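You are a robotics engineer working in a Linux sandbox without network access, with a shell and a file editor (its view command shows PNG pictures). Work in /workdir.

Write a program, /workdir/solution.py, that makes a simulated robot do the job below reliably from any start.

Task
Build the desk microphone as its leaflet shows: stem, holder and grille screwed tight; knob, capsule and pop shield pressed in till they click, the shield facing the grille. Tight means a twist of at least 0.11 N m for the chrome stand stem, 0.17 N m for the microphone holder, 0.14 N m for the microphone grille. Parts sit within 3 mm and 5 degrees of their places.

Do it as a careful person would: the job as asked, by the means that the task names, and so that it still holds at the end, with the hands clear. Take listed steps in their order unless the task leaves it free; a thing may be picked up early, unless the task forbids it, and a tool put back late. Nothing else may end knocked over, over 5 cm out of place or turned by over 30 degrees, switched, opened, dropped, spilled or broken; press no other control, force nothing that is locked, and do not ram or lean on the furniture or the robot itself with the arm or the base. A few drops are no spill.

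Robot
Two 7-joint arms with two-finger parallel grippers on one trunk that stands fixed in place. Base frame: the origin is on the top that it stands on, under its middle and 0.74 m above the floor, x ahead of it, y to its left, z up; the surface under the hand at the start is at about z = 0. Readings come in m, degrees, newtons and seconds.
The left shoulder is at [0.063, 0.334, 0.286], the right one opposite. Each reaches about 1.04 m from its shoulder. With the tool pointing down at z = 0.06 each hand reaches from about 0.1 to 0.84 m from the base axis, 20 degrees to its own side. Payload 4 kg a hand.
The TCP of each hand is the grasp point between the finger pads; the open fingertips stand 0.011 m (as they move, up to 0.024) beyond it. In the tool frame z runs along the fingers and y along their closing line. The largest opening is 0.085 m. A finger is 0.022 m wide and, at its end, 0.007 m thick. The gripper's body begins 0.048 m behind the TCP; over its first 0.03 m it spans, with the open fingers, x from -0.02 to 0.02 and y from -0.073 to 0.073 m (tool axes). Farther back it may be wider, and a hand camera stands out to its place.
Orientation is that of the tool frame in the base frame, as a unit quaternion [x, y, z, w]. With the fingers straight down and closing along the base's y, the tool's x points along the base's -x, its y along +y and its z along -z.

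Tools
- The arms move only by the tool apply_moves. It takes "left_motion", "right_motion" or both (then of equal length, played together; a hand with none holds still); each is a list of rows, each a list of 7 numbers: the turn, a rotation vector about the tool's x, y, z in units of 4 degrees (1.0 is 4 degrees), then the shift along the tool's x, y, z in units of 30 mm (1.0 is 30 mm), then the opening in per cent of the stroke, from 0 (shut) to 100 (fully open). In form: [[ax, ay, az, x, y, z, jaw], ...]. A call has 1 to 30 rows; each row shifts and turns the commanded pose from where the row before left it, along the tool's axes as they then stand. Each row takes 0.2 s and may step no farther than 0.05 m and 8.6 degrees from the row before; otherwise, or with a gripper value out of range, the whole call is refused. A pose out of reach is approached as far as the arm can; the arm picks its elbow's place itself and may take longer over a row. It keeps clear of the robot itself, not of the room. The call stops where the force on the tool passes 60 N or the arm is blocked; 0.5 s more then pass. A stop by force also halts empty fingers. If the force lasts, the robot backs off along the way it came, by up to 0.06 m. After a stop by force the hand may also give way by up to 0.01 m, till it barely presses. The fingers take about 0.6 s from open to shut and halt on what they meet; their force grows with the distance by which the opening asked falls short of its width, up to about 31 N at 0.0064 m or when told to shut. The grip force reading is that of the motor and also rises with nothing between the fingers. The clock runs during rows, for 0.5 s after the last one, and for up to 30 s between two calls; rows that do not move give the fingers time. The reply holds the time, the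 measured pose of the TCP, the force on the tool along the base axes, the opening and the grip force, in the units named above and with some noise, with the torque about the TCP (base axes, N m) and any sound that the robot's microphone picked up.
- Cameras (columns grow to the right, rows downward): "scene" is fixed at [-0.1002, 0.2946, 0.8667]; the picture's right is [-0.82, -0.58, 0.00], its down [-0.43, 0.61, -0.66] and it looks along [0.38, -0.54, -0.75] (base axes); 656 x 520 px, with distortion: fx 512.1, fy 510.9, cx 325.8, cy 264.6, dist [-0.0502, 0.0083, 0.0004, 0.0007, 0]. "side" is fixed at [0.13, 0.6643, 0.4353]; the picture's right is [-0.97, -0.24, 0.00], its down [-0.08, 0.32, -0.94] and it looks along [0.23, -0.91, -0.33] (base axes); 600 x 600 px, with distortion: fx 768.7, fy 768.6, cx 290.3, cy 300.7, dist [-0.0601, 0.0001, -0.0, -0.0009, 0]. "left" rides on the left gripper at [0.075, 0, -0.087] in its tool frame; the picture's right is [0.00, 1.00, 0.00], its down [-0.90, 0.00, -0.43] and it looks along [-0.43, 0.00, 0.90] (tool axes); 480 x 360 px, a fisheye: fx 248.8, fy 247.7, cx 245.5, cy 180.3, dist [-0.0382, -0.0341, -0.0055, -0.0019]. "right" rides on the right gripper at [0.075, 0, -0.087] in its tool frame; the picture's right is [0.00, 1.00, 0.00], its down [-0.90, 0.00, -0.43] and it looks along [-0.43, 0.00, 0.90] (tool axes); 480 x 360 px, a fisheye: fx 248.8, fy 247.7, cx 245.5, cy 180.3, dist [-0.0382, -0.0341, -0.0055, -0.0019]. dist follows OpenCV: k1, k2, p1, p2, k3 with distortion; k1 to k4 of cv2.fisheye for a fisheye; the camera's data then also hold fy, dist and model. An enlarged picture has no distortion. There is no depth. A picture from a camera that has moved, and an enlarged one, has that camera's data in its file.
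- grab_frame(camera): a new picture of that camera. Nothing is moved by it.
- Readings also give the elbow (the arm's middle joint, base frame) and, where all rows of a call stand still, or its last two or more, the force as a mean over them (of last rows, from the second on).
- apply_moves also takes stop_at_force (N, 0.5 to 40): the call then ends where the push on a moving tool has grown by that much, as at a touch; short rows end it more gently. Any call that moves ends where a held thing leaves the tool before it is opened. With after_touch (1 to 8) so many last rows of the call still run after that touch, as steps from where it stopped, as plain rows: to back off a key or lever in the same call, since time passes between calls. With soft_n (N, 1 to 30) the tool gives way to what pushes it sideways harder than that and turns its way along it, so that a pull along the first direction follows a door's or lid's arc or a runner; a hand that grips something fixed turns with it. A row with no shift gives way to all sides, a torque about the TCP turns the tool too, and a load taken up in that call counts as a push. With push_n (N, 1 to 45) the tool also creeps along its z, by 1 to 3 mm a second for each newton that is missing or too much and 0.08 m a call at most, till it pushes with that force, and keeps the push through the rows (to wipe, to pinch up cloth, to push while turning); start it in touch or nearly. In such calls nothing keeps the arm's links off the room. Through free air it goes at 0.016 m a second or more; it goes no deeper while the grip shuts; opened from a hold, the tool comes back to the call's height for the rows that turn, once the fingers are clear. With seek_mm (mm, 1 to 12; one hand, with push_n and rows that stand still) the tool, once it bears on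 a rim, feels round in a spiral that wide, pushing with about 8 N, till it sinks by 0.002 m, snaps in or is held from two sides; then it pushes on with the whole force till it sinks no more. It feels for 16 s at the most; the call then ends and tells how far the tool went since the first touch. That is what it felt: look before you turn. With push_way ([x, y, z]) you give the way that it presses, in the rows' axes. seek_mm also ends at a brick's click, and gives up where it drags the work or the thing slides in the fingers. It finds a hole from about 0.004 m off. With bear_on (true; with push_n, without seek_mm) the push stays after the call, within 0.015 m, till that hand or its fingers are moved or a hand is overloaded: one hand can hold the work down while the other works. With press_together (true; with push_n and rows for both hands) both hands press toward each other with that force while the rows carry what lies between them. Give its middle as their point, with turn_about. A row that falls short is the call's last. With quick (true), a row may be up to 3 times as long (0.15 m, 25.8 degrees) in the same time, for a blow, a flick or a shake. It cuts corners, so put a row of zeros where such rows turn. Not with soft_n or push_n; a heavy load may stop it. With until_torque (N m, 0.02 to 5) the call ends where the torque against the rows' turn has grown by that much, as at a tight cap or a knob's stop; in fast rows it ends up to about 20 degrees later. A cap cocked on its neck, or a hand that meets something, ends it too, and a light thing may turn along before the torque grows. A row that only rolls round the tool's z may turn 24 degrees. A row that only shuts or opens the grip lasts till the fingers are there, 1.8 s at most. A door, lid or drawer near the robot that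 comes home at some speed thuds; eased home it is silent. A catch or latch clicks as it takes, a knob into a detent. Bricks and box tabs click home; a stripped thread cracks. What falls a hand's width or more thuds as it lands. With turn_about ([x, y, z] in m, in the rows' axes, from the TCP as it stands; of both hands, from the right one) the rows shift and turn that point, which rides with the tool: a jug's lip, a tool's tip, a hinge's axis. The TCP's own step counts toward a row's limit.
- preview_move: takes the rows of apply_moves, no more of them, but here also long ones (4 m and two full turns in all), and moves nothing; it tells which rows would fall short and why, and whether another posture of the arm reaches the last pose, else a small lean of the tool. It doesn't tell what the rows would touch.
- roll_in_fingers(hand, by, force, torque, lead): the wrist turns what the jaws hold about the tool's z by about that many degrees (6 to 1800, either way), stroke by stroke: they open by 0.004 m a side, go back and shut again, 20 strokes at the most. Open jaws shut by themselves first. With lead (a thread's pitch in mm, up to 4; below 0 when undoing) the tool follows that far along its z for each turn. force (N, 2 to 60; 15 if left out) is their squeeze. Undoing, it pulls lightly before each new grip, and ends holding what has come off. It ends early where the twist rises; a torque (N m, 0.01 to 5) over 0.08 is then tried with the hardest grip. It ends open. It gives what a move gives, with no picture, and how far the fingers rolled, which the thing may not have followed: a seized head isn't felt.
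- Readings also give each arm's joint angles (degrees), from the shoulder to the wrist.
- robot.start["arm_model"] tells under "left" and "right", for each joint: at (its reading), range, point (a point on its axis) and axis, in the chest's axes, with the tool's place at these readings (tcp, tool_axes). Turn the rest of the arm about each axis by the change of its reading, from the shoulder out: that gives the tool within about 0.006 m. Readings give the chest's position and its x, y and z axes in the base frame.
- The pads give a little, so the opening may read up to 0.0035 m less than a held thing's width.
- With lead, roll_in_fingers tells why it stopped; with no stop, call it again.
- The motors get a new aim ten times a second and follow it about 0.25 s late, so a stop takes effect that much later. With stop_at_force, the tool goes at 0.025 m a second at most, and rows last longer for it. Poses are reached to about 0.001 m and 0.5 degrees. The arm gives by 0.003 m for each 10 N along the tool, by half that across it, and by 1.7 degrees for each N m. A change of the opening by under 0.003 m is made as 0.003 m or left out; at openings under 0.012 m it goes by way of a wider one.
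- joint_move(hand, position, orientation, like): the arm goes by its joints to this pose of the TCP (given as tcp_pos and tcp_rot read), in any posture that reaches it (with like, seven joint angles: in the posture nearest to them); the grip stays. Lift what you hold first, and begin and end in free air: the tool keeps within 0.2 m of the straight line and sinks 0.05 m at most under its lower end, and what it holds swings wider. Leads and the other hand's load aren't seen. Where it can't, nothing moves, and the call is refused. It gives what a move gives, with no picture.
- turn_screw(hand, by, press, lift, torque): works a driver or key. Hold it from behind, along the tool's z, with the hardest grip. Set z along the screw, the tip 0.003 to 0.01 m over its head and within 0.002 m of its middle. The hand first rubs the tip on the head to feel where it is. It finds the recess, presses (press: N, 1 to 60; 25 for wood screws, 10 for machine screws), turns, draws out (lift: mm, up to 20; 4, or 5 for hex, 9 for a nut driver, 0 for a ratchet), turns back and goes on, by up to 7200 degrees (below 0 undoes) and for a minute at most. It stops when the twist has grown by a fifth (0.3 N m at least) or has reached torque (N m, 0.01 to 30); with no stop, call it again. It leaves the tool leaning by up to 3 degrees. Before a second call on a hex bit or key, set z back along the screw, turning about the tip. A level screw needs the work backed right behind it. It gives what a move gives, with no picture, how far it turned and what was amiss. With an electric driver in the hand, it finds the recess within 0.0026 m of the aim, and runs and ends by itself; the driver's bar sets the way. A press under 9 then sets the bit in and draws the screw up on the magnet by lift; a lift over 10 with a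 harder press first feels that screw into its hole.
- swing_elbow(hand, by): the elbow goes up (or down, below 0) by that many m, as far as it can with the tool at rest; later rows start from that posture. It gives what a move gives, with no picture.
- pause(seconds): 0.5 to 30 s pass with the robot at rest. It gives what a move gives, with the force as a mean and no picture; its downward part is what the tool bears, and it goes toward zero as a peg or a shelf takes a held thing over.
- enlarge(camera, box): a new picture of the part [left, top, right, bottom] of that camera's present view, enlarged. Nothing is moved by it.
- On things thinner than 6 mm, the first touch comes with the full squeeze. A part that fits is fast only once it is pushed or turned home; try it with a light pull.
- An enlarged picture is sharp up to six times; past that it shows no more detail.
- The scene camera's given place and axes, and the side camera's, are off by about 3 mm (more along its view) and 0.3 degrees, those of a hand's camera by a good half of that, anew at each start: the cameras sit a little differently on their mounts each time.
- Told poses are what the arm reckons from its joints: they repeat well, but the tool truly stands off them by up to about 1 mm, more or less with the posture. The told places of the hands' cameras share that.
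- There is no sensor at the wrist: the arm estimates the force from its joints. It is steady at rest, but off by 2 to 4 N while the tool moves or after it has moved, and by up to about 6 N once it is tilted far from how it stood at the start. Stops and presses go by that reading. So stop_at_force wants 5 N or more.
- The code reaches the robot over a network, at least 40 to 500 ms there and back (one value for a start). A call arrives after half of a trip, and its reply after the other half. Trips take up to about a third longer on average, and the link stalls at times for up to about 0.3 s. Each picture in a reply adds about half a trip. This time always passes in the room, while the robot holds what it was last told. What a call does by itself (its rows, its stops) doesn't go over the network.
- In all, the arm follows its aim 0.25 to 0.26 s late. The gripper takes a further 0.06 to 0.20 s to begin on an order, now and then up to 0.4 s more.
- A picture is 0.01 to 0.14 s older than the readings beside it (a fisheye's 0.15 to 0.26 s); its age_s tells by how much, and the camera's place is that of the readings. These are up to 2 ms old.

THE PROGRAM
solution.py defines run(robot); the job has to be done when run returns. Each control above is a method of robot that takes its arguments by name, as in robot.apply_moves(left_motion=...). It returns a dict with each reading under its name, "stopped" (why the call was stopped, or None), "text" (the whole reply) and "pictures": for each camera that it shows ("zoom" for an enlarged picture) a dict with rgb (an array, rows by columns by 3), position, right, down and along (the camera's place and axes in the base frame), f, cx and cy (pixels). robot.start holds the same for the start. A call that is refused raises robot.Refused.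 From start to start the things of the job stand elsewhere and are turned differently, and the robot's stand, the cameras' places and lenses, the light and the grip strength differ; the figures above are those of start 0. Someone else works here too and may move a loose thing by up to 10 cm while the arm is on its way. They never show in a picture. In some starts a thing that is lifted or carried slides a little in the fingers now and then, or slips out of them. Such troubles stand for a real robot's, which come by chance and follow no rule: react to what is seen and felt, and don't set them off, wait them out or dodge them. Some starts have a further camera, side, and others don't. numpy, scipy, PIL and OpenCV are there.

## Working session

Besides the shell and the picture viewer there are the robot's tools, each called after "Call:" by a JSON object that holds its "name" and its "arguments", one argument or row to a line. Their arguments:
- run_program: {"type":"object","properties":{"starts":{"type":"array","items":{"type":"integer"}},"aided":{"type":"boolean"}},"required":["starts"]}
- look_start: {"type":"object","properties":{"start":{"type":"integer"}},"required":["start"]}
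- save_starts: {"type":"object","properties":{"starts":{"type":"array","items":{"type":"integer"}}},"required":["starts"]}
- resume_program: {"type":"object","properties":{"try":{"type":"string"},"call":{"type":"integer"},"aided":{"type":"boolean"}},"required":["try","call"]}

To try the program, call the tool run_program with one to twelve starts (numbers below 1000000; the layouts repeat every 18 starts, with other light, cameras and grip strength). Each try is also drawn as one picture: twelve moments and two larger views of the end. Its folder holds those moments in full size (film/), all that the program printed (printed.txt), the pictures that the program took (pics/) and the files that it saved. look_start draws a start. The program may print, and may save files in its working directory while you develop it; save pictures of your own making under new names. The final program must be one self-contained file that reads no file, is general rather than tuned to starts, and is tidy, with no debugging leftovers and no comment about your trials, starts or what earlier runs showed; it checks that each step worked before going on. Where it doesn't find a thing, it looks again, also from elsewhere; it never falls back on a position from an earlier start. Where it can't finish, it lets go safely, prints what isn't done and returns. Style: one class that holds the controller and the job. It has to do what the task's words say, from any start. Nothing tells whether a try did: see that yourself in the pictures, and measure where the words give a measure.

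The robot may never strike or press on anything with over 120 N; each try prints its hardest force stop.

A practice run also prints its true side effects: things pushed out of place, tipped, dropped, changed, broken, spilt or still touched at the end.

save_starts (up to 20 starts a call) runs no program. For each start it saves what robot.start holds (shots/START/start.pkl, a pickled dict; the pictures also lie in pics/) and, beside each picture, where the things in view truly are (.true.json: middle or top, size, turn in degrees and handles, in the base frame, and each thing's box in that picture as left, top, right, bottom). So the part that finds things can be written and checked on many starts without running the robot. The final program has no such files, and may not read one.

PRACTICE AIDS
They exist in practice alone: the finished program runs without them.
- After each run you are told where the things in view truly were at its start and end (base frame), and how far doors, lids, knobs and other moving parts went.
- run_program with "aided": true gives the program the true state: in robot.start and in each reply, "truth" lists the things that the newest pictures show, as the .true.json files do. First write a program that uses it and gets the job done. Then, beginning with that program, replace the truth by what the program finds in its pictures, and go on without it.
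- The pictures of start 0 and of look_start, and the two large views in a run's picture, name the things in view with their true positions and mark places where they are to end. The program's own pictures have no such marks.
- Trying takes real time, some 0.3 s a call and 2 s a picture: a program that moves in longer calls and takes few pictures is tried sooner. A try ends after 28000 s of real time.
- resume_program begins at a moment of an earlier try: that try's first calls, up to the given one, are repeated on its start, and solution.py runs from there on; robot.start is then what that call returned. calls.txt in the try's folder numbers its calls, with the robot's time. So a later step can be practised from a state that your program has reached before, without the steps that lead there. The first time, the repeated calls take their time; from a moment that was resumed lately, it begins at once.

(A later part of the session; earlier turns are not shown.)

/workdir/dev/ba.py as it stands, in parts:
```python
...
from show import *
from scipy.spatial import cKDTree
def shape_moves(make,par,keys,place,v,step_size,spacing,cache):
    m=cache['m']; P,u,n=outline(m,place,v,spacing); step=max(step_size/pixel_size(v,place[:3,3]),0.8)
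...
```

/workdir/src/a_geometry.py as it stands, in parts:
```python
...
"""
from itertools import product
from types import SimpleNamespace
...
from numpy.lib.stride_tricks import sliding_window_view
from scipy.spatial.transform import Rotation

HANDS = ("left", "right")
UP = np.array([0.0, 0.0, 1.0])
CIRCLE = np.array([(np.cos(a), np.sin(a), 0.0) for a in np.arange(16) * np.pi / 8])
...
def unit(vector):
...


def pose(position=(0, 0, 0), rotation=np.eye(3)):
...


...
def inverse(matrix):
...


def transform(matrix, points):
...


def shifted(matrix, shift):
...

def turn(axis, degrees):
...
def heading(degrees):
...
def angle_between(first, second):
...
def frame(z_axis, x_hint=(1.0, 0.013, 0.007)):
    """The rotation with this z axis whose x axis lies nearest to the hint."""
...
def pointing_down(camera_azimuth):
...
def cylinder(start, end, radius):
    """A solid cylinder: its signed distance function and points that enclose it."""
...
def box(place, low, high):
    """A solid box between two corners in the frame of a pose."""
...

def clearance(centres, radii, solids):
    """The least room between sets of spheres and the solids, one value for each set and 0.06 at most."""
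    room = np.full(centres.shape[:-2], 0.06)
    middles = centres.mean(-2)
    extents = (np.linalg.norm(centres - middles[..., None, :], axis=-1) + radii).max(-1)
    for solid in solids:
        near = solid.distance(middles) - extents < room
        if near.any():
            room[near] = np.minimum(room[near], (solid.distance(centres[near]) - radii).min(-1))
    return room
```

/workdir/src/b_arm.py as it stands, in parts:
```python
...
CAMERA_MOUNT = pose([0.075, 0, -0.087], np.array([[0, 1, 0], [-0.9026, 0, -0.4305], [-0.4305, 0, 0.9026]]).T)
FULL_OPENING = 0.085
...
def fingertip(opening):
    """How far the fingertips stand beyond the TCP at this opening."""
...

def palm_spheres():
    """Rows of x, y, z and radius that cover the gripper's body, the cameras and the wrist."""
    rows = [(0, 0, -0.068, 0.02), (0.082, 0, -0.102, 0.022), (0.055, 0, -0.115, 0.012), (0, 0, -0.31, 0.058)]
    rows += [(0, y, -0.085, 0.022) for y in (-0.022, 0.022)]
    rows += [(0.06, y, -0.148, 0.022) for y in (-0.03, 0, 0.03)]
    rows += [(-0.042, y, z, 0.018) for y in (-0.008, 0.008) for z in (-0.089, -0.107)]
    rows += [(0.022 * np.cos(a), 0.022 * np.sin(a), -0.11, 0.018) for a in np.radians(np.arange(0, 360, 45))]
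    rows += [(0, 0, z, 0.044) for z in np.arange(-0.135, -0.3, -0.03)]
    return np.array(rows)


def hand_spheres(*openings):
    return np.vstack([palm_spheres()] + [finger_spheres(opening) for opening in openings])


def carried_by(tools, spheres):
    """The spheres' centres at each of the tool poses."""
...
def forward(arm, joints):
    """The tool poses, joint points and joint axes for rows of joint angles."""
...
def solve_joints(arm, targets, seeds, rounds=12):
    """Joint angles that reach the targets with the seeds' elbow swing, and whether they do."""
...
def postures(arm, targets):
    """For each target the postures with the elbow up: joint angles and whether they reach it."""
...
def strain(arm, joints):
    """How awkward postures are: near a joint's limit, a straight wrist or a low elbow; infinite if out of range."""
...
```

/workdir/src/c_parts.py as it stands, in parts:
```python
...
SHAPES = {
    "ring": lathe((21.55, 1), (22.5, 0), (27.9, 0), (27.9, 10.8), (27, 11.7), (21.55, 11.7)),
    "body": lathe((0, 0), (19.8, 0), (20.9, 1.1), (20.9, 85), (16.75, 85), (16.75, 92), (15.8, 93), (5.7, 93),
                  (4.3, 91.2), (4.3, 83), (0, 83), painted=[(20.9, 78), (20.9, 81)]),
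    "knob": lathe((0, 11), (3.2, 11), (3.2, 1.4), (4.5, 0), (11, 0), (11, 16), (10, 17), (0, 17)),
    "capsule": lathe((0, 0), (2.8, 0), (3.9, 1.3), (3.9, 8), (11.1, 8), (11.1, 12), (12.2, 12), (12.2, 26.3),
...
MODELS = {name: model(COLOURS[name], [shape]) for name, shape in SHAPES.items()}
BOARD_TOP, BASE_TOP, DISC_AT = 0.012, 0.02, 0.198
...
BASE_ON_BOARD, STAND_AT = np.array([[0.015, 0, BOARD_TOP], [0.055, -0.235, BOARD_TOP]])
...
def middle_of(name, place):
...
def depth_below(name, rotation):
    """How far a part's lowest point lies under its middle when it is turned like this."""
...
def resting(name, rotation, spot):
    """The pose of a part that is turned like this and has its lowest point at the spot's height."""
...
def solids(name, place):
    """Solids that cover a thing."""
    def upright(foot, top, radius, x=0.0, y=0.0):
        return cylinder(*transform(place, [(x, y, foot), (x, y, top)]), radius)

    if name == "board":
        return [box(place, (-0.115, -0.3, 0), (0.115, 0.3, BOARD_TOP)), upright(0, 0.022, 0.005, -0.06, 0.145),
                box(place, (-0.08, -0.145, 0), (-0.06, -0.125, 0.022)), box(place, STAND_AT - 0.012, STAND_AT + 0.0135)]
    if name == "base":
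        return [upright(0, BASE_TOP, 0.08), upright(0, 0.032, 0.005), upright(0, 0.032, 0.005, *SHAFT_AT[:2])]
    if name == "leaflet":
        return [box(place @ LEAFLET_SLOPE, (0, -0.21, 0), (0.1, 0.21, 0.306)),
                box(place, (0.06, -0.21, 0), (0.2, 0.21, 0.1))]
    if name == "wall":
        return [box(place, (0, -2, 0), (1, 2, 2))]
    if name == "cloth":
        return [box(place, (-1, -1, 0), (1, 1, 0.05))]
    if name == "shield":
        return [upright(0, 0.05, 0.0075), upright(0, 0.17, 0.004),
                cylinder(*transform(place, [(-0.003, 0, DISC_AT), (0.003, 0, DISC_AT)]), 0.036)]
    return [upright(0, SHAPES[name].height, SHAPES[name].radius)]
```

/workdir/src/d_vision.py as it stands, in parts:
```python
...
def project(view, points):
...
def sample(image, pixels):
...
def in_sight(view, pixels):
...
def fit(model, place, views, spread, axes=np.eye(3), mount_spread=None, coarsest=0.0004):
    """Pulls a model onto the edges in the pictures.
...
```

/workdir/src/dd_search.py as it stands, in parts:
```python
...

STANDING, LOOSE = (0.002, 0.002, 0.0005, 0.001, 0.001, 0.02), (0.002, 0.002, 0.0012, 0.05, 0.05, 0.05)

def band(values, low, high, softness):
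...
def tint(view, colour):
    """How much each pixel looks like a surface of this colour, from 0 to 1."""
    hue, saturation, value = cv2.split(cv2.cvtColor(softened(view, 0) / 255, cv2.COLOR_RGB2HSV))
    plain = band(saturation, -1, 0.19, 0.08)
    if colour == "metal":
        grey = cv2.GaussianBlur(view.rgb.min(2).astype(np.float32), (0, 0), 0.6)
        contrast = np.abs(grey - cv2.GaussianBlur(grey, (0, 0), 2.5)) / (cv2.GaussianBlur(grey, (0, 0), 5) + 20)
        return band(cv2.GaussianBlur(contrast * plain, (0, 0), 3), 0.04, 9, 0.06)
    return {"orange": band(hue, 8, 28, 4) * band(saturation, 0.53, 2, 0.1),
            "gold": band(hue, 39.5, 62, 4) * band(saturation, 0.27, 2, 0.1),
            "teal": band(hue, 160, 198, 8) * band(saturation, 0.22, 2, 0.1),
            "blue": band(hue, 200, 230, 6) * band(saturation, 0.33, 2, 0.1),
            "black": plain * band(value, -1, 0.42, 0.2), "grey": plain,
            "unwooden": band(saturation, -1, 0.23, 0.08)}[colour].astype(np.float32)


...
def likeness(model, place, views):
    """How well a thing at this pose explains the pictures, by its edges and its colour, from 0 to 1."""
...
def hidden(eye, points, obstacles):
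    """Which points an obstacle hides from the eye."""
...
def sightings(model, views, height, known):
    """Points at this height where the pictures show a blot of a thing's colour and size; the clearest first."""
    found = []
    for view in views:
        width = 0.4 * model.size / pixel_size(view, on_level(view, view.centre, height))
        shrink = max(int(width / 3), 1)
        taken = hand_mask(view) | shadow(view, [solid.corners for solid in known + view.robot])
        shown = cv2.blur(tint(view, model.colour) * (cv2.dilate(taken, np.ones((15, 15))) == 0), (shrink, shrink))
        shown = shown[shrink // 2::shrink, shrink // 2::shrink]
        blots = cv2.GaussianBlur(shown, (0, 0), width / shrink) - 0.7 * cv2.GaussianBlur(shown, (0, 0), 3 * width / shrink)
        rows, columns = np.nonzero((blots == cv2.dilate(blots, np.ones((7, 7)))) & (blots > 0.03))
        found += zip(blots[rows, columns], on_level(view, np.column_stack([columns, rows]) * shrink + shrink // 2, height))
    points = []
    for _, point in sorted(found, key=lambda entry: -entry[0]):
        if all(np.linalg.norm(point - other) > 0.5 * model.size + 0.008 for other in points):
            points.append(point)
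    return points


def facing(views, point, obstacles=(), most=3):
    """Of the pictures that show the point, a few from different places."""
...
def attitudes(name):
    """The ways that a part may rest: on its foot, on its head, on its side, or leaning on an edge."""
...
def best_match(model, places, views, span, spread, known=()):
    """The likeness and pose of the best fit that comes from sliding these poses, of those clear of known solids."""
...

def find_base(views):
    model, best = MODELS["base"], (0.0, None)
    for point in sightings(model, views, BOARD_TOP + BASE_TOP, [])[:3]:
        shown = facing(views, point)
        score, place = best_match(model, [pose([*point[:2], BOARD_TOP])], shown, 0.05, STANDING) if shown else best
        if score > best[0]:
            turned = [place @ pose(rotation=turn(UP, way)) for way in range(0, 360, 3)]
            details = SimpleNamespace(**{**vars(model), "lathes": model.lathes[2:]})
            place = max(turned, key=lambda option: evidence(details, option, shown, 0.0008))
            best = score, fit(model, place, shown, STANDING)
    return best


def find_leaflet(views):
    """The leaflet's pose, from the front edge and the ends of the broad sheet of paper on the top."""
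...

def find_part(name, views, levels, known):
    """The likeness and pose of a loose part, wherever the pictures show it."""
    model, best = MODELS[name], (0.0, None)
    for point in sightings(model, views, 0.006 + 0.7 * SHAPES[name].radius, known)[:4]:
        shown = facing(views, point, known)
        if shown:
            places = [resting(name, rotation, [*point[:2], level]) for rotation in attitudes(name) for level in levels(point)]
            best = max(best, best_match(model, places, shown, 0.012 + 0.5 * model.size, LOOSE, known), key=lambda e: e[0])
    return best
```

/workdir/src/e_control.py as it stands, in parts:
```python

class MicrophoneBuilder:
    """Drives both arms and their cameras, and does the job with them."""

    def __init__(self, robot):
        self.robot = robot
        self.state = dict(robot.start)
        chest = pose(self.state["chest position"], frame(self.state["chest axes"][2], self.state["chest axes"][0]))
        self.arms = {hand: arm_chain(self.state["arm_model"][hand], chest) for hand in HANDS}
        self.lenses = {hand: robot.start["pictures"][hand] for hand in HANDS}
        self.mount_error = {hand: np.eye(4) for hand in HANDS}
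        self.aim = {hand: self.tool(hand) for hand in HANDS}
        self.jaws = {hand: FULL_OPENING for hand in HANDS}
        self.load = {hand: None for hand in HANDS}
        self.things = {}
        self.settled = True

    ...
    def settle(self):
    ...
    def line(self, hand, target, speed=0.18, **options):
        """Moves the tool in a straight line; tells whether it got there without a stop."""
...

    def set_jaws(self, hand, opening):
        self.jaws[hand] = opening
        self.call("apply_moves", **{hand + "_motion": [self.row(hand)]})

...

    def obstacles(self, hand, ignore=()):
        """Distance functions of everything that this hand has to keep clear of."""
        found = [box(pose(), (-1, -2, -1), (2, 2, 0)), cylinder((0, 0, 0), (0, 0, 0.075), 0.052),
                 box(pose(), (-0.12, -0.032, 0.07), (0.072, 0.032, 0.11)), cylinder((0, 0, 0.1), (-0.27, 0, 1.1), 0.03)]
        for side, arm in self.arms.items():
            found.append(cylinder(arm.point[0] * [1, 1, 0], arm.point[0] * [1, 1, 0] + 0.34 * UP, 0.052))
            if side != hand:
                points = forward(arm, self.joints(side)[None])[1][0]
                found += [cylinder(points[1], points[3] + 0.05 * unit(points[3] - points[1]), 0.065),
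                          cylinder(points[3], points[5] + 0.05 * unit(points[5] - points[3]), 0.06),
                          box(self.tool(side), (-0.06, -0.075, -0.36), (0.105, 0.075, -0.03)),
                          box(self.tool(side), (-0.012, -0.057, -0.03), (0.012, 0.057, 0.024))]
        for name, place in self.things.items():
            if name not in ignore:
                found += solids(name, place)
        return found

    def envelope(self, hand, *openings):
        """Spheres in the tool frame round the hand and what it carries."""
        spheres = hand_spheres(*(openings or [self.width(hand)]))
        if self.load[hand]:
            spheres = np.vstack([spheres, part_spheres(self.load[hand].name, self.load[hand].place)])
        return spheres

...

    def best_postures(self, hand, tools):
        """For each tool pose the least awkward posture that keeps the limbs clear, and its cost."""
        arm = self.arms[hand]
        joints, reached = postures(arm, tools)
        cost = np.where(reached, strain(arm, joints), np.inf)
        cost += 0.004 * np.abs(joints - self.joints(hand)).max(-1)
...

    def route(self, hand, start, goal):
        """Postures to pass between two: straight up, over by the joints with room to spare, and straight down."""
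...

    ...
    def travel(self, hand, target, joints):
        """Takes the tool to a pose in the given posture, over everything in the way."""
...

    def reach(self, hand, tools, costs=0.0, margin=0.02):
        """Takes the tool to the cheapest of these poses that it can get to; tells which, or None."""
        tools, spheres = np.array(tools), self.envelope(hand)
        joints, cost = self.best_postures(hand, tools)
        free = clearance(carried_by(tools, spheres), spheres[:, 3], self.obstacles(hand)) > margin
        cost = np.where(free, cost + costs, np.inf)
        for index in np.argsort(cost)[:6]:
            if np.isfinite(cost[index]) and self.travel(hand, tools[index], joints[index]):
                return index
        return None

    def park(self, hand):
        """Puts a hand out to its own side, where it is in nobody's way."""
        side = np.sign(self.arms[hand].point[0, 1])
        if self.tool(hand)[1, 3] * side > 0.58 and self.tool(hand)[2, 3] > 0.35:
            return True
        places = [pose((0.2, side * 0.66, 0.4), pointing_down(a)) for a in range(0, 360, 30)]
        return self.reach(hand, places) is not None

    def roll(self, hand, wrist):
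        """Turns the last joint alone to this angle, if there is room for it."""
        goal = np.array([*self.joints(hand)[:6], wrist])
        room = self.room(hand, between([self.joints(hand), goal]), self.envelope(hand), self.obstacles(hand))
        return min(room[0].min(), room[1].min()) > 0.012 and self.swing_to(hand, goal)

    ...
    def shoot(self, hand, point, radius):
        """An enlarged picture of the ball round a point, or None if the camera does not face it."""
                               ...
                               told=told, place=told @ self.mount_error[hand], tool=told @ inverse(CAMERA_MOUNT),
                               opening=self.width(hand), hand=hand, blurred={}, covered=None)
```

View /tmp/a.png

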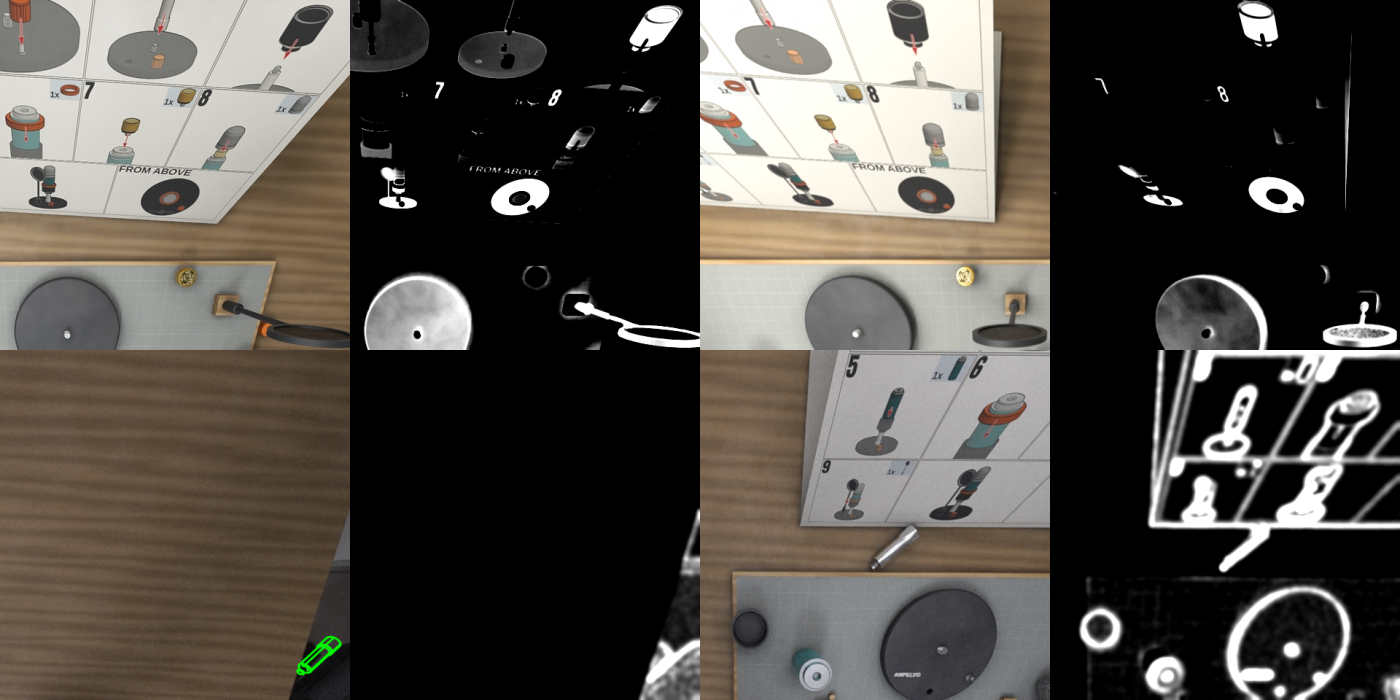

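```bash
cd /workdir && python3 - <<'E'
s=open('src/dd_search.py').read()
s=s.replace('band(value, -1, 0.42, 0.2)','band(value, -1, 0.5, 0.4)')
s=s.replace('''        if all(np.linalg.norm(point - other) > 0.5 * model.size + 0.008 for other in points):''','''        if (np.abs(point[:2] - WORK_MIDDLE) < WORK_HALF_SIZE).all() and all(
                np.linalg.norm(point - other) > 0.5 * model.size + 0.008 for other in points):''')
s=s.replace("STANDING, LOOSE =","WORK_MIDDLE, WORK_HALF_SIZE = np.array([[0.33, -0.03], [0.36, 0.65]])\nSTANDING, LOOSE =")
s=s.replace("def find_base(views):","def find_base(views, known):").replace("BOARD_TOP + BASE_TOP, [])[:3]","BOARD_TOP + BASE_TOP, known)[:4]")
s=s.replace('''def find_part(name, views, levels, known):
    """The likeness and pose of a loose part, wherever the pictures show it."""
    model, best = MODELS[name], (0.0, None)
    for point in sightings(model, views, 0.006 + 0.7 * SHAPES[name].radius, known)[:4]:
        shown = facing(views, point, known)
        if shown:
            places = [resting(name, rotation, [*point[:2], level]) for rotation in attitudes(name) for level in levels(point)]
            best = max(best, best_match(model, places, shown, 0.012 + 0.5 * model.size, LOOSE, known), key=lambda e: e[0])
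    return best
''','''def find_cloth(views):
    """Points on the top that lie under cloth."""
    grid = np.stack(np.meshgrid(np.arange(0, 0.7, 0.02), np.arange(-0.7, 0.7, 0.02), [0.005]), -1).reshape(-1, 3)
    cloth, seen = np.zeros((2, len(grid)))
    for view in views:
        pixels = project(view, grid)
        cloth += in_sight(view, pixels) * sample(cv2.blur(tint(view, "blue"), (15, 15)), pixels)[:, 0]
        seen += in_sight(view, pixels)
    return grid[cloth > 0.7 * np.maximum(seen, 1)]
''')
open('src/dd_search.py','w').write(s)
s=open('src/c_parts.py').read()
s=s.replace('''    if name == "cloth":
        return [box(place, (-1, -1, 0), (1, 1, 0.05))]
''','')
open('src/c_parts.py','w').write(s)
s=open('src/a_geometry.py').read()
s=s.replace('''def clearance(''','''def heap(points, height):
    """A solid with sloping sides that rises to this height over the points."""
    tree = cKDTree(points[:, :2])

    def distance(queries):
        aside = tree.query(queries[..., :2])[0]
        return np.maximum(queries[..., 2] - height, 0.7 * (aside - 0.02 + queries[..., 2]))
    return SimpleNamespace(distance=distance, corners=points)


def clearance(''').replace("from scipy.spatial.transform","from scipy.spatial import cKDTree\nfrom scipy.spatial.transform")
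s=s.replace("        return np.maximum(queries[..., 2] - height, 0.7 * (aside - 0.02 + queries[..., 2]))","        return np.maximum(queries[..., 2] - height, aside - 0.015)").replace("A solid with sloping sides that rises to this height over the points.","A solid that rises to this height over the points.")
open('src/a_geometry.py','w').write(s)
E
cat > src/de_grips.py <<'E'


# ---------------------------------------------------------------- grips

# For each part: the width that the pads close on, the stretch of its height that they may take, and how high
# over its foot the fingertips stand when it is held from above to be fitted.
GRIPS = {name: SimpleNamespace(width=width / 1000, low=low / 1000, high=high / 1000, tips=tips / 1000)
         for name, (width, low, high, tips) in dict(
             knob=(22, 0, 16, 3), stem=(18, 22, 55, 30), holder=(51, 13, 46, 22), body=(42, 20, 85, 60),
             ring=(56, 0, 11, 2.5), capsule=(24.5, 12, 26, 11.5), grille=(41, 12, 38, 15), shield=(6, 0, 0, 212)).items()}
FINGER_ROOM, HOVER = 0.012, 0.07


def grips_from_above(name):
    """Tool poses in a part's frame that hold it along its axis, and their costs."""
    grip = GRIPS[name]
    ways = (90, 270) if name == "shield" else range(0, 360, 15)
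    rises = np.repeat([0, 0.002, 0.004], len(ways))
    return np.array([pose((grip.tips + rise + fingertip(grip.width)) * UP, pointing_down(way))
                     for rise, way in zip(rises, cycle(ways))]), 300 * rises


def standing_way(grip, tilt):
    """Which way is up in a part's frame when it is set down from a grip, with its axis at this tilt."""
    sideways = np.cross(grip[..., :3, 1], UP)
    sideways *= -np.sign((sideways * grip[..., :3, 2]).sum(-1, keepdims=True) + 1e-9)
    return np.cos(np.radians(tilt)) * UP + np.sin(np.radians(tilt)) * sideways


def leaning_grips(name, place, tilt):
    """Tool poses in a part's frame that can take it as it rests and set it down at this tilt, and their costs."""
    grip, along = GRIPS[name], np.arange(-0.03, 0.03, 0.001)
    middle, spheres = MODELS[name].middle[2], hand_spheres(grip.width, grip.width + FINGER_ROOM)
    heights = np.arange(grip.low - 0.01, grip.high + 0.01, max(0.002, (grip.high - grip.low) / 12))
    asides, heights = (a.reshape(-1, 1) for a in np.meshgrid(np.arange(-0.008, 0.009, 0.002), heights))
    found, costs = [np.zeros((0, 4, 4))], [[]]
    for lean in (lean for lean in range(-165, 181, 15) if abs(abs(lean) - tilt) <= 60):
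        cos, sin, _ = heading(lean)
        x, z, level = asides * cos + along * sin, asides * sin - along * cos, heights + along
        touched = (np.abs(x) < 0.0085) & (z < 0.0085) & (z > -0.026)
        holding = touched & (level > grip.low) & (level < grip.high)
        contact = 0.001 * holding.sum(1)
        sound = contact >= min(0.012, 0.4 * (grip.high - grip.low))
        if SHAPES[name].radius > grip.width / 2 + 0.0004:
            sound &= ~(touched & (level < grip.low)).any(1)
        rotation = pointing_down(0) @ turn((0, 1, 0), lean)
        offsets = asides * [cos, 0, sin] + (fingertip(grip.width) - 0.011) * UP
        tools = np.array([pose(spot, rotation) for spot in heights * UP - offsets @ rotation.T])
        centres, up = carried_by(tools, spheres), standing_way(tools[0], tilt)
        ground = ((centres - middle * UP) @ up - spheres[:, 3]).min(1) + depth_below(name, frame(up).T)
        sound &= (ground > 0.0015) & (clearance(centres[:, :len(PALM)], PALM[:, 3], solids(name, pose())) > 0.004)
        cost = (100 * np.maximum(0.02 - contact, 0) + 300 * np.maximum(0.005 - ground, 0) + 30 * np.abs(asides[:, 0])
                + 30 * np.abs((level * holding).sum(1) / np.maximum(holding.sum(1), 1) - middle)
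                + ((abs(lean) - tilt) / 50) ** 4)
        for way in range(0, 360, 15):
            spin = pose(rotation=turn(UP, way))
            pointing = place[:3, :3] @ spin[:3, :3] @ rotation
            slant, roll = angle_between(pointing[:, 2], -UP), abs(angle_between(pointing[:, 1], UP) - 90)
            if slant < 66 and roll < 33:
                found.append(spin @ tools[sound])
                costs.append(cost[sound] + (slant / 50) ** 4 + roll / 15)
    return np.concatenate(found), np.concatenate(costs)


def way_out(tool):
    """The way up that keeps a thing midway between the pads."""
    closing = tool[..., :3, 1]
    return unit(UP - closing * closing[..., 2:])


def backed_off(tools, distance):
    tools = np.array(tools)
    tools[..., :3, 3] += distance * way_out(tools)
    return tools
E
python3 - <<'E'
s=open('/workdir/src/b_arm.py').read()
s=s.replace('''def hand_spheres(*openings):
    return np.vstack([palm_spheres()] +''','''PALM = palm_spheres()


def hand_spheres(*openings):
    return np.vstack([PALM] +''')
open('/workdir/src/b_arm.py','w').write(s)
s=open('/workdir/src/a_geometry.py').read()
s=s.replace("from itertools import product","from itertools import cycle, product")
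open('/workdir/src/a_geometry.py','w').write(s)

s=open('/workdir/src/e_control.py').read()
s=s.replace("palm_spheres()","PALM")
s=s.replace('''        self.things = {}
''','''        self.things, self.base_for, self.clutter, self.fitted = {}, {}, [], []
''')
old=s[s.index("    def obstacles(self"):s.index("    def envelope(")]
s=s.replace(old,'''    def robot_solids(self, hand, alone=False):
        """The robot's stand, and unless this hand is taken to be alone, the other arm."""
        found = [cylinder((0, 0, 0), (0, 0, 0.075), 0.052), box(pose(), (-0.12, -0.032, 0.07), (0.072, 0.032, 0.11)),
                 cylinder((0, 0, 0.1), (-0.27, 0, 1.1), 0.03)]
        for side, arm in self.arms.items():
            found.append(cylinder(arm.point[0] * [1, 1, 0], arm.point[0] * [1, 1, 0] + 0.34 * UP, 0.052))
            if side != hand and not alone:
                points = forward(arm, self.joints(side)[None])[1][0]
                found += [cylinder(points[1], points[3] + 0.05 * unit(points[3] - points[1]), 0.065),
                          cylinder(points[3], points[5] + 0.05 * unit(points[5] - points[3]), 0.06),
                          box(self.tool(side), (-0.06, -0.075, -0.36), (0.105, 0.075, -0.03)),
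                          box(self.tool(side), (-0.012, -0.057, -0.03), (0.012, 0.057, 0.024))]
        return found

    def known(self, *ignore):
        return [solid for name, place in self.things.items() if name not in ignore for solid in solids(name, place)]

    def obstacles(self, hand, *ignore, alone=False):
        """Everything that this hand has to keep clear of."""
        top = box(pose(), (-1, -2, -1), (2, 2, 0 if "leaflet" in self.things else TALLEST_THING))
        return [top] + self.robot_solids(hand, alone) + self.known(*ignore) + self.clutter

''')
old=s[s.index("    def best_postures("):s.index("    def route(")]
s=s.replace(old,'''    def best_postures(self, hand, tools, alone=False):
        """For each tool pose the least awkward posture that keeps the limbs clear, and its cost."""
        arm = self.arms[hand]
        joints, reached = postures(arm, tools)
        cost = np.where(reached, strain(arm, joints), np.inf)
        cost += 0.004 * np.abs(joints - self.joints(hand)).max(-1)
        usable = np.isfinite(cost)
        if usable.any():
            limbs = self.room(hand, joints[usable], PALM, self.obstacles(hand, alone=alone))[1]
            cost[usable] += np.where(limbs > 0.015, np.clip(0.05 - limbs, 0, None) * 30, np.inf)
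        best = cost.argmin(1)
        return joints[np.arange(len(tools)), best], cost[np.arange(len(tools)), best]

''')
old=s[s.index("    def reach(self"):s.index("    def roll(self")]
s=s.replace(old,'''    def reach(self, hand, tools, costs=0.0, margin=0.02):
        """Takes the tool to the cheapest of these poses that it can get to; tells which, or None."""
        tools, spheres = np.array(tools), self.envelope(hand)
        free = np.flatnonzero(clearance(carried_by(tools, spheres), spheres[:, 3], self.obstacles(hand)) > margin)
        if len(free):
            joints, cost = self.best_postures(hand, tools[free])
            cost += np.broadcast_to(costs, len(tools))[free]
            for k in np.argsort(cost)[:8]:
                if np.isfinite(cost[k]) and self.travel(hand, tools[free[k]], joints[k]):
                    return free[k]
        return None

    def park(self, hand):
        """Puts a hand out to its own side, where it is in nobody's way."""
        side = np.sign(self.arms[hand].point[0, 1])
        if self.tool(hand)[1, 3] * side < 0.58 or self.tool(hand)[2, 3] < 0.35:
            places = [pose((0.2, side * 0.66, 0.4), pointing_down(way)) for way in range(0, 360, 30)]
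            require(self.reach(hand, places) is not None, f"the {hand} arm finds no way to its side")

    def use(self, hand):
        self.park(HANDS[hand == "left"])

''')
s=s.replace("opening=self.width(hand), hand=hand, blurred={}, covered=None)","opening=self.width(hand), hand=hand, robot=self.robot_solids(hand), blurred={}, covered=None)")
s=s.replace('''

class MicrophoneBuilder:''','''

# ---------------------------------------------------------------- the robot and its job

TALLEST_THING = 0.28
SURE, LIKELY = 0.25, 0.17


def require(condition, otherwise):
    if not condition:
        raise RuntimeError(otherwise)


class MicrophoneBuilder:''') if s.startswith("\n\nclass") else '''

# ---------------------------------------------------------------- the robot and its job

TALLEST_THING = 0.28
SURE, LIKELY = 0.25, 0.17


def require(condition, otherwise):
    if not condition:
        raise RuntimeError(otherwise)

'''+s
s=s.replace('''    def set_jaws(self''','''    def trim(self, hand, target, tolerance=0.0004):
        """Takes out what the arm falls short of a pose that it was sent to."""
        for _ in range(3):
            self.settle()
            error = target[:3, 3] - self.tool(hand)[:3, 3]
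            if not tolerance < np.linalg.norm(error) < 0.004:
                break
            self.line(hand, shifted(self.aim[hand], 0.8 * error))

    def set_jaws(self''')
open('/workdir/src/e_control.py','w').write(s.rstrip('\n')+'\n')
E
cat > src/f_find.py <<'E'

    def overview(self, way=0):
        """Pictures of the whole work area from four places high above it, with the cameras on this side."""
        views = []
        for hand in sorted(HANDS, key=lambda hand: abs(self.tool(hand)[1, 3])):
            self.use(hand)
            for y in {"left": (0.33, 0.08), "right": (-0.17, -0.42)}[hand]:
                stations = [pose((x, y, 0.44), pointing_down(way)) for x in (0.34, 0.39)]
                if self.reach(hand, stations, [0, 5]) is not None:
                    views += [self.shoot(hand, np.array([x, y + aside, 0]), 0.17) for x in (0.17, 0.42) for aside in (-0.12, 0.12)]
        return [view for view in views if view]

    def calibrate(self, hand):
        """Learns how a camera sits on its hand, and where that hand has the base, by rolling over the base."""
        self.use(hand)
        base, views = self.things["base"], []
        over = [pose(base[:3, 3] + height * UP, pointing_down(way)) for height in (0.16, 0.2) for way in range(0, 360, 30)]
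        require(self.reach(hand, over, np.repeat([0, 3], 12)) is not None, f"the {hand} hand cannot get over the base")
        for wrist in np.sign(self.joints(hand)[6] + 0.01) * np.array([120, 0, -120]):
            if self.roll(hand, wrist):
                views.append(self.shoot(hand, middle_of("base", base), 0.1))
        require(len(views) > 1, f"the {hand} wrist has no room to roll over the base")
        for coarsest in (0.0008, 0.0003):
            base = fit(MODELS["base"], base, views, (0.002, 0.002, 0.0003, 0.001, 0.001, 0.01),
                       mount_spread=(0.0015,) * 3 + (0.003,) * 3, coarsest=coarsest)
        require(likeness(MODELS["base"], base, views) > SURE, f"the {hand} camera does not see the base clearly")
        self.mount_error[hand], self.base_for[hand] = inverse(views[0].told) @ views[0].place, base

    def survey(self):
        """Finds the leaflet, the base, its board and the parts, and calibrates both cameras."""
        views = []
        for way in (0, 90, 270):
            views += self.overview(way)
            seen, leaflet = find_leaflet(views)
            found, base = find_base(views, solids("leaflet", leaflet)) if seen > LIKELY else (0, None)
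            if found > SURE:
                break
        require(found > SURE, "the leaflet and the base are not to be seen")
        board = fit(MODELS["board"], base @ pose(-BASE_ON_BOARD), views, STANDING)
        cloth = find_cloth(views)
        self.clutter = [heap(cloth, 0.05)] if len(cloth) > 10 else []
        self.things.update(leaflet=leaflet, wall=shifted(pose(), (board[0, 3] + 0.4, 0, 0)), base=base, board=board)
        self.locate(views, ["shield", *SHAPES])
        for hand in sorted(HANDS, key=lambda hand: abs(self.tool(hand)[1, 3])):
            self.calibrate(hand)

    def ground(self, points):
        """The height of what a thing would rest on at these points."""
        on_board = (np.abs(transform(inverse(self.things["board"]), points)[..., :2]) < (0.115, 0.3)).all(-1)
        on_base = np.linalg.norm((points - self.things["base"][:3, 3])[..., :2], axis=-1) < 0.08
        return on_board * BOARD_TOP + on_base * BASE_TOP

    def match_near(self, name, point, views, span):
        """The likeness and pose of a loose part that rests within a span of a point."""
        levels = np.unique(self.ground(point + (span + 0.6 * MODELS[name].size) * CIRCLE))
        places = [resting(name, rotation, [*point[:2], level]) for rotation in attitudes(name) for level in levels]
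        return best_match(MODELS[name], places, views, span, LOOSE, self.known(name, "board"))

    def match_anywhere(self, name, views):
        if name == "shield":
            place = self.things["board"] @ pose(STAND_AT)
            shown = [view for height in (0.04, DISC_AT) for view in facing(views, transform(place, height * UP), most=2)]
            place = fit(MODELS[name], place, shown, (0.003, 0.003, 0.001, 0.03, 0.03, 0.15), coarsest=0.001)
            return likeness(MODELS[name], place, shown) if shown else 0.0, place
        known = self.known(name, "board", "wall")
        masks = known if name == "holder" else self.known(name, "board", "wall", "base")
        best = (0.0, None)
        for point in sightings(MODELS[name], views, 0.006 + 0.7 * SHAPES[name].radius, masks)[:5]:
            shown = facing(views, point, self.known(name, "board", "wall", "base"))
            if shown and best[0] < 0.5:
                best = max(best, self.match_near(name, point, shown, 0.012 + 0.5 * MODELS[name].size), key=lambda e: e[0])
        return best

    def locate(self, views, names):
        """Finds these loose parts in pictures of the whole work area."""
        for name in names:
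            self.things.pop(name, None)
        for name in names:
            seen, place = self.match_anywhere(name, views)
            if seen > LIKELY:
                self.things[name] = place

    def look_round(self, wanted):
        """Finds all loose parts anew, and looks from other sides until the wanted one is among them."""
        loose = [name for name in ["shield", *SHAPES] if name not in self.fitted]
        for way in (0, 180, 90, 270):
            self.locate(self.overview(way), loose)
            if wanted in self.things:
                return
        require(False, f"the {wanted} is not to be seen")

    def vantages(self, name, views):
        """Tool poses from which a camera sees all of a part, well away from where these pictures were taken."""
        middle, size = middle_of(name, self.things[name]), MODELS[name].size
        marks, blinds = middle + 0.6 * min(size, 0.03) * CIRCLE[::4], self.obstacles("left", name, "board", alone=True)[1:]
        tools, costs = [], []
        for height, lead, way in product((0.1, 0.14, 0.19, 0.26), (0, -0.075, 0.06), range(0, 360, 30)):
            tool = pose(middle + (height + 0.5 * size) * UP + lead * heading(way), pointing_down(way))
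            eye = (tool @ CAMERA_MOUNT)[:3, 3]
            if all(angle_between(eye - middle, view.place[:3, 3] - middle) > 22 for view in views):
                tools.append(tool)
                costs.append(15 * height + 10 * abs(lead) + 2 * hidden(eye, marks, blinds).sum())
        return np.array(tools), np.array(costs)

    def examine(self, name):
        """Looks at a loose part closely from two sides; tells whether it and its neighbours are still there."""
        tools, costs = self.vantages(name, [])
        hand = min(HANDS, key=lambda hand: (self.best_postures(hand, tools[::5], alone=True)[1] + costs[::5]).min())
        self.use(hand)
        self.set_jaws(hand, FULL_OPENING)
        middle, views, wide = middle_of(name, self.things[name]), [], []
        for _ in range(2):
            if self.reach(hand, *self.vantages(name, views)) is not None:
                views.append(self.shoot(hand, middle, MODELS[name].size + 0.02))
                wide.append(self.shoot(hand, middle, 0.16))
        require(views, f"no camera can get near the {name}")
        seen, place = self.match_near(name, middle, views, 0.018)
        if seen > SURE:
            self.things[name] = self.squared(name, place, views)
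        return seen > SURE and all(self.still_there(other, wide) for other in SHAPES if other != name)

    def squared(self, name, place, views):
        """A part's pose, set level on the ground where the pictures agree that it rests so."""
        tilt, middle = angle_between(place[:3, 2], UP), middle_of(name, place)
        level = min((0, BOARD_TOP, BOARD_TOP + BASE_TOP), key=lambda z: abs(middle[2] - depth_below(name, place[:3, :3]) - z))
        if min(tilt, 180 - tilt) < 4 and abs(middle[2] - MODELS[name].middle[2] - level) < 0.003:
            place = resting(name, frame(np.sign(place[2, 2]) * UP), np.array([*middle[:2], level]))
            return fit(MODELS[name], place, views, (0.001, 0.001, 0.0003, 1e-4, 1e-4, 1e-4), coarsest=0.0002)
        return pose(place[:3, 3], frame(place[:3, 2], UP))

    def still_there(self, name, views):
        """False if pictures that show all of a loose part's place do not show the part."""
        if name in self.fitted or name not in self.things:
            return True
        model, place, blinds = MODELS[name], self.things[name], self.known(name, "board", "base")
        marks = transform(place, model.inside[::6])
        views = [view for view in views if in_sight(view, project(view, marks)).all()
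                 and not hidden(view.place[:3, 3], marks, blinds + view.robot).any()]
        return not views or likeness(model, fit(model, place, views, LOOSE, coarsest=0.0006), views) > 0.1
E
cat > src/g_handle.py <<'E'

    # ------------------------------------------------------------ picking up and setting down

    def free_grips(self, name, grips, costs):
        """The cheapest of these grips for each way of pointing that the things round the part leave room for."""
        width, obstacles = GRIPS[name].width, self.obstacles("left", name, alone=True)
        spheres, tools = hand_spheres(width, width + FINGER_ROOM), self.things[name] @ grips
        centres, fingers = carried_by(tools, spheres), slice(len(PALM), None)
        room = np.minimum(clearance(centres[:, fingers], spheres[fingers, 3], obstacles),
                          clearance(centres[:, :len(PALM)], PALM[:, 3], obstacles) - 0.005)
        costs = np.where(room > 0.001, costs + 300 * np.maximum(0.004 - room, 0) + 30 * np.maximum(0.02 - room, 0), np.inf)
        order = np.argsort(costs)[:np.isfinite(costs).sum()]
        order = order[np.sort(np.unique(grips[order, :3, :3].round(3).reshape(-1, 9) + 0.0, axis=0, return_index=True)[1])]
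        for distance in (0.015, 0.035, HOVER):
            room = clearance(carried_by(backed_off(tools[order], distance), spheres), spheres[:, 3], obstacles)
            order = order[room > distance / 5]
        return grips[order[:60]], costs[order[:60]]

    def free_spots(self, name, near):
        """Level places with room round them, the handiest first."""
        grid = np.stack(np.meshgrid(np.arange(0.17, 0.48, 0.02), np.arange(-0.5, 0.45, 0.02), [0.0]), -1).reshape(-1, 3)
        grid[:, 2] = self.ground(grid)
        level = (self.ground(grid[:, None] + (MODELS[name].size + 0.008) * CIRCLE) == grid[:, 2:]).all(1)
        solids_round = self.obstacles("left", name, "board", alone=True)[1:] + solids("board", self.things["board"])[1:]
        room = clearance(grid[:, None] + [[0, 0, 0.012], [0, 0, 0.05]], 0.045, solids_round)
        cost = (30 * (0.06 - room) + 1.5 * np.linalg.norm(grid - near, axis=1)
                + 2 * np.linalg.norm(grid - self.things["base"][:3, 3], axis=1))
        spots = []
        for spot in grid[np.argsort(np.where(level & (room > 0), cost, np.inf))[:(level & (room > 0)).sum()]]:
            if len(spots) < 6 and all(np.linalg.norm(spot - other) > 0.06 for other in spots):
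                spots.append(spot)
        return spots

    def places_to_set(self, hand, name, grip, tilt, near):
        """Poses of a part at which this hand can set it down from a grip at a tilt, the best first."""
        rotation = frame(standing_way(grip, tilt), (0.01, 1, 0.02)).T
        spots = self.free_spots(name, near)
        places = np.array([resting(name, turn(UP, way) @ rotation, spot) for spot in spots for way in range(0, 360, 20)])
        spheres = hand_spheres(GRIPS[name].width + FINGER_ROOM)
        others = self.obstacles(hand, name, "board", alone=True)[1:] + solids("board", self.things["board"])[1:]
        room = clearance(carried_by(places @ grip, spheres), spheres[:, 3], others)
        cost = np.repeat(np.arange(len(spots)) * 0.2, 18) + np.where(room > 0.015, 30 * (0.06 - room), np.inf)
        cost += self.best_postures(hand, places @ grip, alone=True)[1]
        if tilt == 90:
            next_grip = pose(MODELS[name].middle, pointing_down(0)) @ pose(rotation=turn((0, 1, 0), 45))
            tools = np.array([pose(place[:3, 3], frame(place[:3, 2], -UP)) @ next_grip for place in places])
            room = clearance(carried_by(tools, PALM), PALM[:, 3], others)
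            cost += np.where(room > 0.02, np.minimum(*[self.best_postures(side, tools, alone=True)[1] for side in HANDS]), np.inf)
        return places[np.argsort(cost)[:np.isfinite(cost).sum()]]

    def plan_pick(self, name, tilts):
        """The hand and grip to take a part with, for the first of these tilts that it can then be set down at.

        A tilt of None stands for the grip from above with which the part is fitted.
        """
        place = self.things[name]
        for tilt in tilts:
            if tilt is None and angle_between(place[:3, 2], UP) > 35:
                continue
            grips, costs = self.free_grips(name, *(grips_from_above(name) if tilt is None else leaning_grips(name, place, tilt)))
            options = []
            for hand in HANDS if len(grips) else ():
                joints, cost = self.best_postures(hand, backed_off(place @ grips, HOVER), alone=True)
                below, reached = solve_joints(self.arms[hand], place @ grips, joints)
                cost += costs + np.where(reached, strain(self.arms[hand], below), np.inf)
                options += [(cost[k], hand, grips[k], joints[k]) for k in np.flatnonzero(np.isfinite(cost))]
            for _, hand, grip, joints in sorted(options, key=lambda option: option[0])[:8]:
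                if tilt is None or len(self.places_to_set(hand, name, grip, tilt, place[:3, 3])):
                    yield hand, grip, joints, tilt

    def pick(self, name, tilts=(None, 0, 90, 180)):
        """Takes a loose part and lifts it; tells with which hand, and for which of the tilts."""
        for hand, grip, joints, tilt in self.plan_pick(name, tilts):
            self.use(hand)
            self.set_jaws(hand, min(GRIPS[name].width + FINGER_ROOM, FULL_OPENING))
            if self.travel(hand, backed_off(self.things[name] @ grip, HOVER), joints):
                self.take(hand, name, grip)
                return hand, tilt
        return None, None

    def take(self, hand, name, grip):
        """From over a part: looks once more, closes the pads on it and lifts it."""
        model, place = MODELS[name], self.things[name]
        views = [self.shoot(hand, middle_of(name, place), model.size + 0.012)]
        place = fit(model, place, views, (0.0015, 0.0015, 0.0002, 0.002, 0.002, 0.01), coarsest=0.0003)
        require(likeness(model, place, views) > LIKELY, f"the {name} is no longer where it was")
        tool = place @ grip
        self.line(hand, backed_off(tool, HOVER))
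        require(self.line(hand, tool, stop_at_force=8), f"the fingers met something on their way round the {name}")
        self.trim(hand, tool)
        before = self.tool(hand)
        self.set_jaws(hand, 0)
        self.settle()
        require(-0.005 < self.width(hand) - GRIPS[name].width < 0.003, f"the pads did not close on the {name}")
        held = inverse(before) @ place
        self.load[hand] = SimpleNamespace(name=name, place=shifted(held, [0, -middle_of(name, held)[1], 0]))
        del self.things[name]
        self.line(hand, backed_off(self.aim[hand], HOVER), speed=0.1)
        self.check_load(hand)

    def check_load(self, hand):
        """Sees how the part sits in the fingers now."""
        load = self.load[hand]
        model = MODELS[load.name]
        self.settle()
        if self.width(hand) < GRIPS[load.name].width - 0.006:
            self.load[hand] = None
        require(self.load[hand], f"the {load.name} slipped out of the fingers")
        view = self.shoot(hand, middle_of(load.name, self.tool(hand) @ load.place), model.size + 0.012)
        place = fit(model, view.tool @ load.place, [view], (0.001, 0.0003, 0.001, 0.003, 0.02, 0.003), view.tool[:3, :3])
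        load.seen, load.place = likeness(model, place, [view]), inverse(view.tool) @ place

    def set_down(self, hand, tilt):
        """Sets the held part down at a free spot, with its axis at this tilt, and draws back."""
        load = self.load[hand]
        places = self.places_to_set(hand, load.name, inverse(load.place), tilt, self.tool(hand)[:3, 3])[:12]
        chosen = self.reach(hand, backed_off(places @ inverse(load.place), 0.04), np.arange(len(places)), 0.012) if len(places) else None
        require(chosen is not None, f"there is no free spot for the {load.name}")
        self.check_load(hand)
        tool = places[chosen] @ inverse(load.place)
        self.line(hand, backed_off(tool, 0.03))
        if not self.line(hand, tool, stop_at_force=6):
            self.line(hand, shifted(self.tool(hand), 0.0005 * UP))
        self.settle()
        self.things[load.name], self.load[hand] = places[chosen], None
        self.set_jaws(hand, GRIPS[load.name].width + FINGER_ROOM)
        self.line(hand, backed_off(self.aim[hand], HOVER), speed=0.08)

    def fetch(self, name):
        """Gets a part into a hand, held from above; a part that lies otherwise is first stood up."""
        for _ in range(8):
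            if name not in self.things or not self.examine(name):
                self.look_round(name)
                continue
            hand, tilt = self.pick(name)
            require(hand, f"no hand finds room round the {name}")
            if tilt is None:
                return hand
            self.set_down(hand, tilt)
        require(False, f"the {name} does not come to stand where it can be taken")
E
cat > /tmp/t14.py <<'E'
# offline: survey + planning on saved data
import sys,time; sys.path.insert(0,'/workdir/dev')
from show import *
D=load('00[78]*'); E=pickle.load(open('/workdir/dev/err.pkl','rb')); half=int(sys.argv[1]); out={}
for s,d in list(D.items())[half::2]:
    b=MicrophoneBuilder(SimpleNamespace(start=pickle.load(open(f'/workdir/shots/{s%18}/start.pkl','rb')))); T=d['truth']; V=views(d,'survey'); t0=time.time()
    for v in V: v.robot=b.robot_solids(v.hand,True)+[box(pose((0.2,-0.66 if v.hand=='left' else 0.66,0.4)),(-0.09,-0.09,-0.02),(0.09,0.09,0.1))]
    b.overview=lambda way:V; b.calibrate=lambda h:None; b.survey(); line=f'{s}: {time.time()-t0:.0f}s '
    for n in ['shield',*SHAPES]:
        if n not in b.things: line+=f'{n} MISSING | '; continue
        P=b.things[n]; e=np.linalg.norm(middle_of(n,P)-T[n]['centre'])*1000; dt=angle_between(P[:3,2],UP)-T[n]['tilt']
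        if e>7 or abs(dt)>7: line+=f'{n} {e:.0f} {dt:.0f} | '
    print(line,len(b.clutter),flush=True); out[s]=b.things,[c.corners for c in b.clutter]
pickle.dump(out,open(f'/tmp/things{half}.pkl','wb'))
E
export OMP_NUM_THREADS=1 OPENBLAS_NUM_THREADS=1; python3 /tmp/t14.py 0 > /tmp/o1 2>&1 & python3 /tmp/t14.py 1 > /tmp/o2 2>&1; wait; cat /tmp/o1 /tmp/o2
```

```text
0: 11s  1
10: 14s stem 245 11 |  1
4: 19s ring 6 20 |  1
21: 14s  1
24: 14s capsule 2 8 | stem 184 -14 |  1
27: 14s stem 304 -27 |  1
30: 16s shield 9 -0 |  1
32: 13s stem 340 -10 |  1
34: 15s grille 12 -1 | stem 177 -1 |  1
1: 15s grille 10 -176 | stem 291 -14 |  1
2: 11s  1
7: 11s ring 9 180 | stem 12 -18 |  1
23: 11s holder 7 0 | stem 247 -4 |  1
26: 17s  1
29: 14s  1
31: 12s knob 2 8 |  1
33: 16s stem MISSING |  1
35: 15s  1
```

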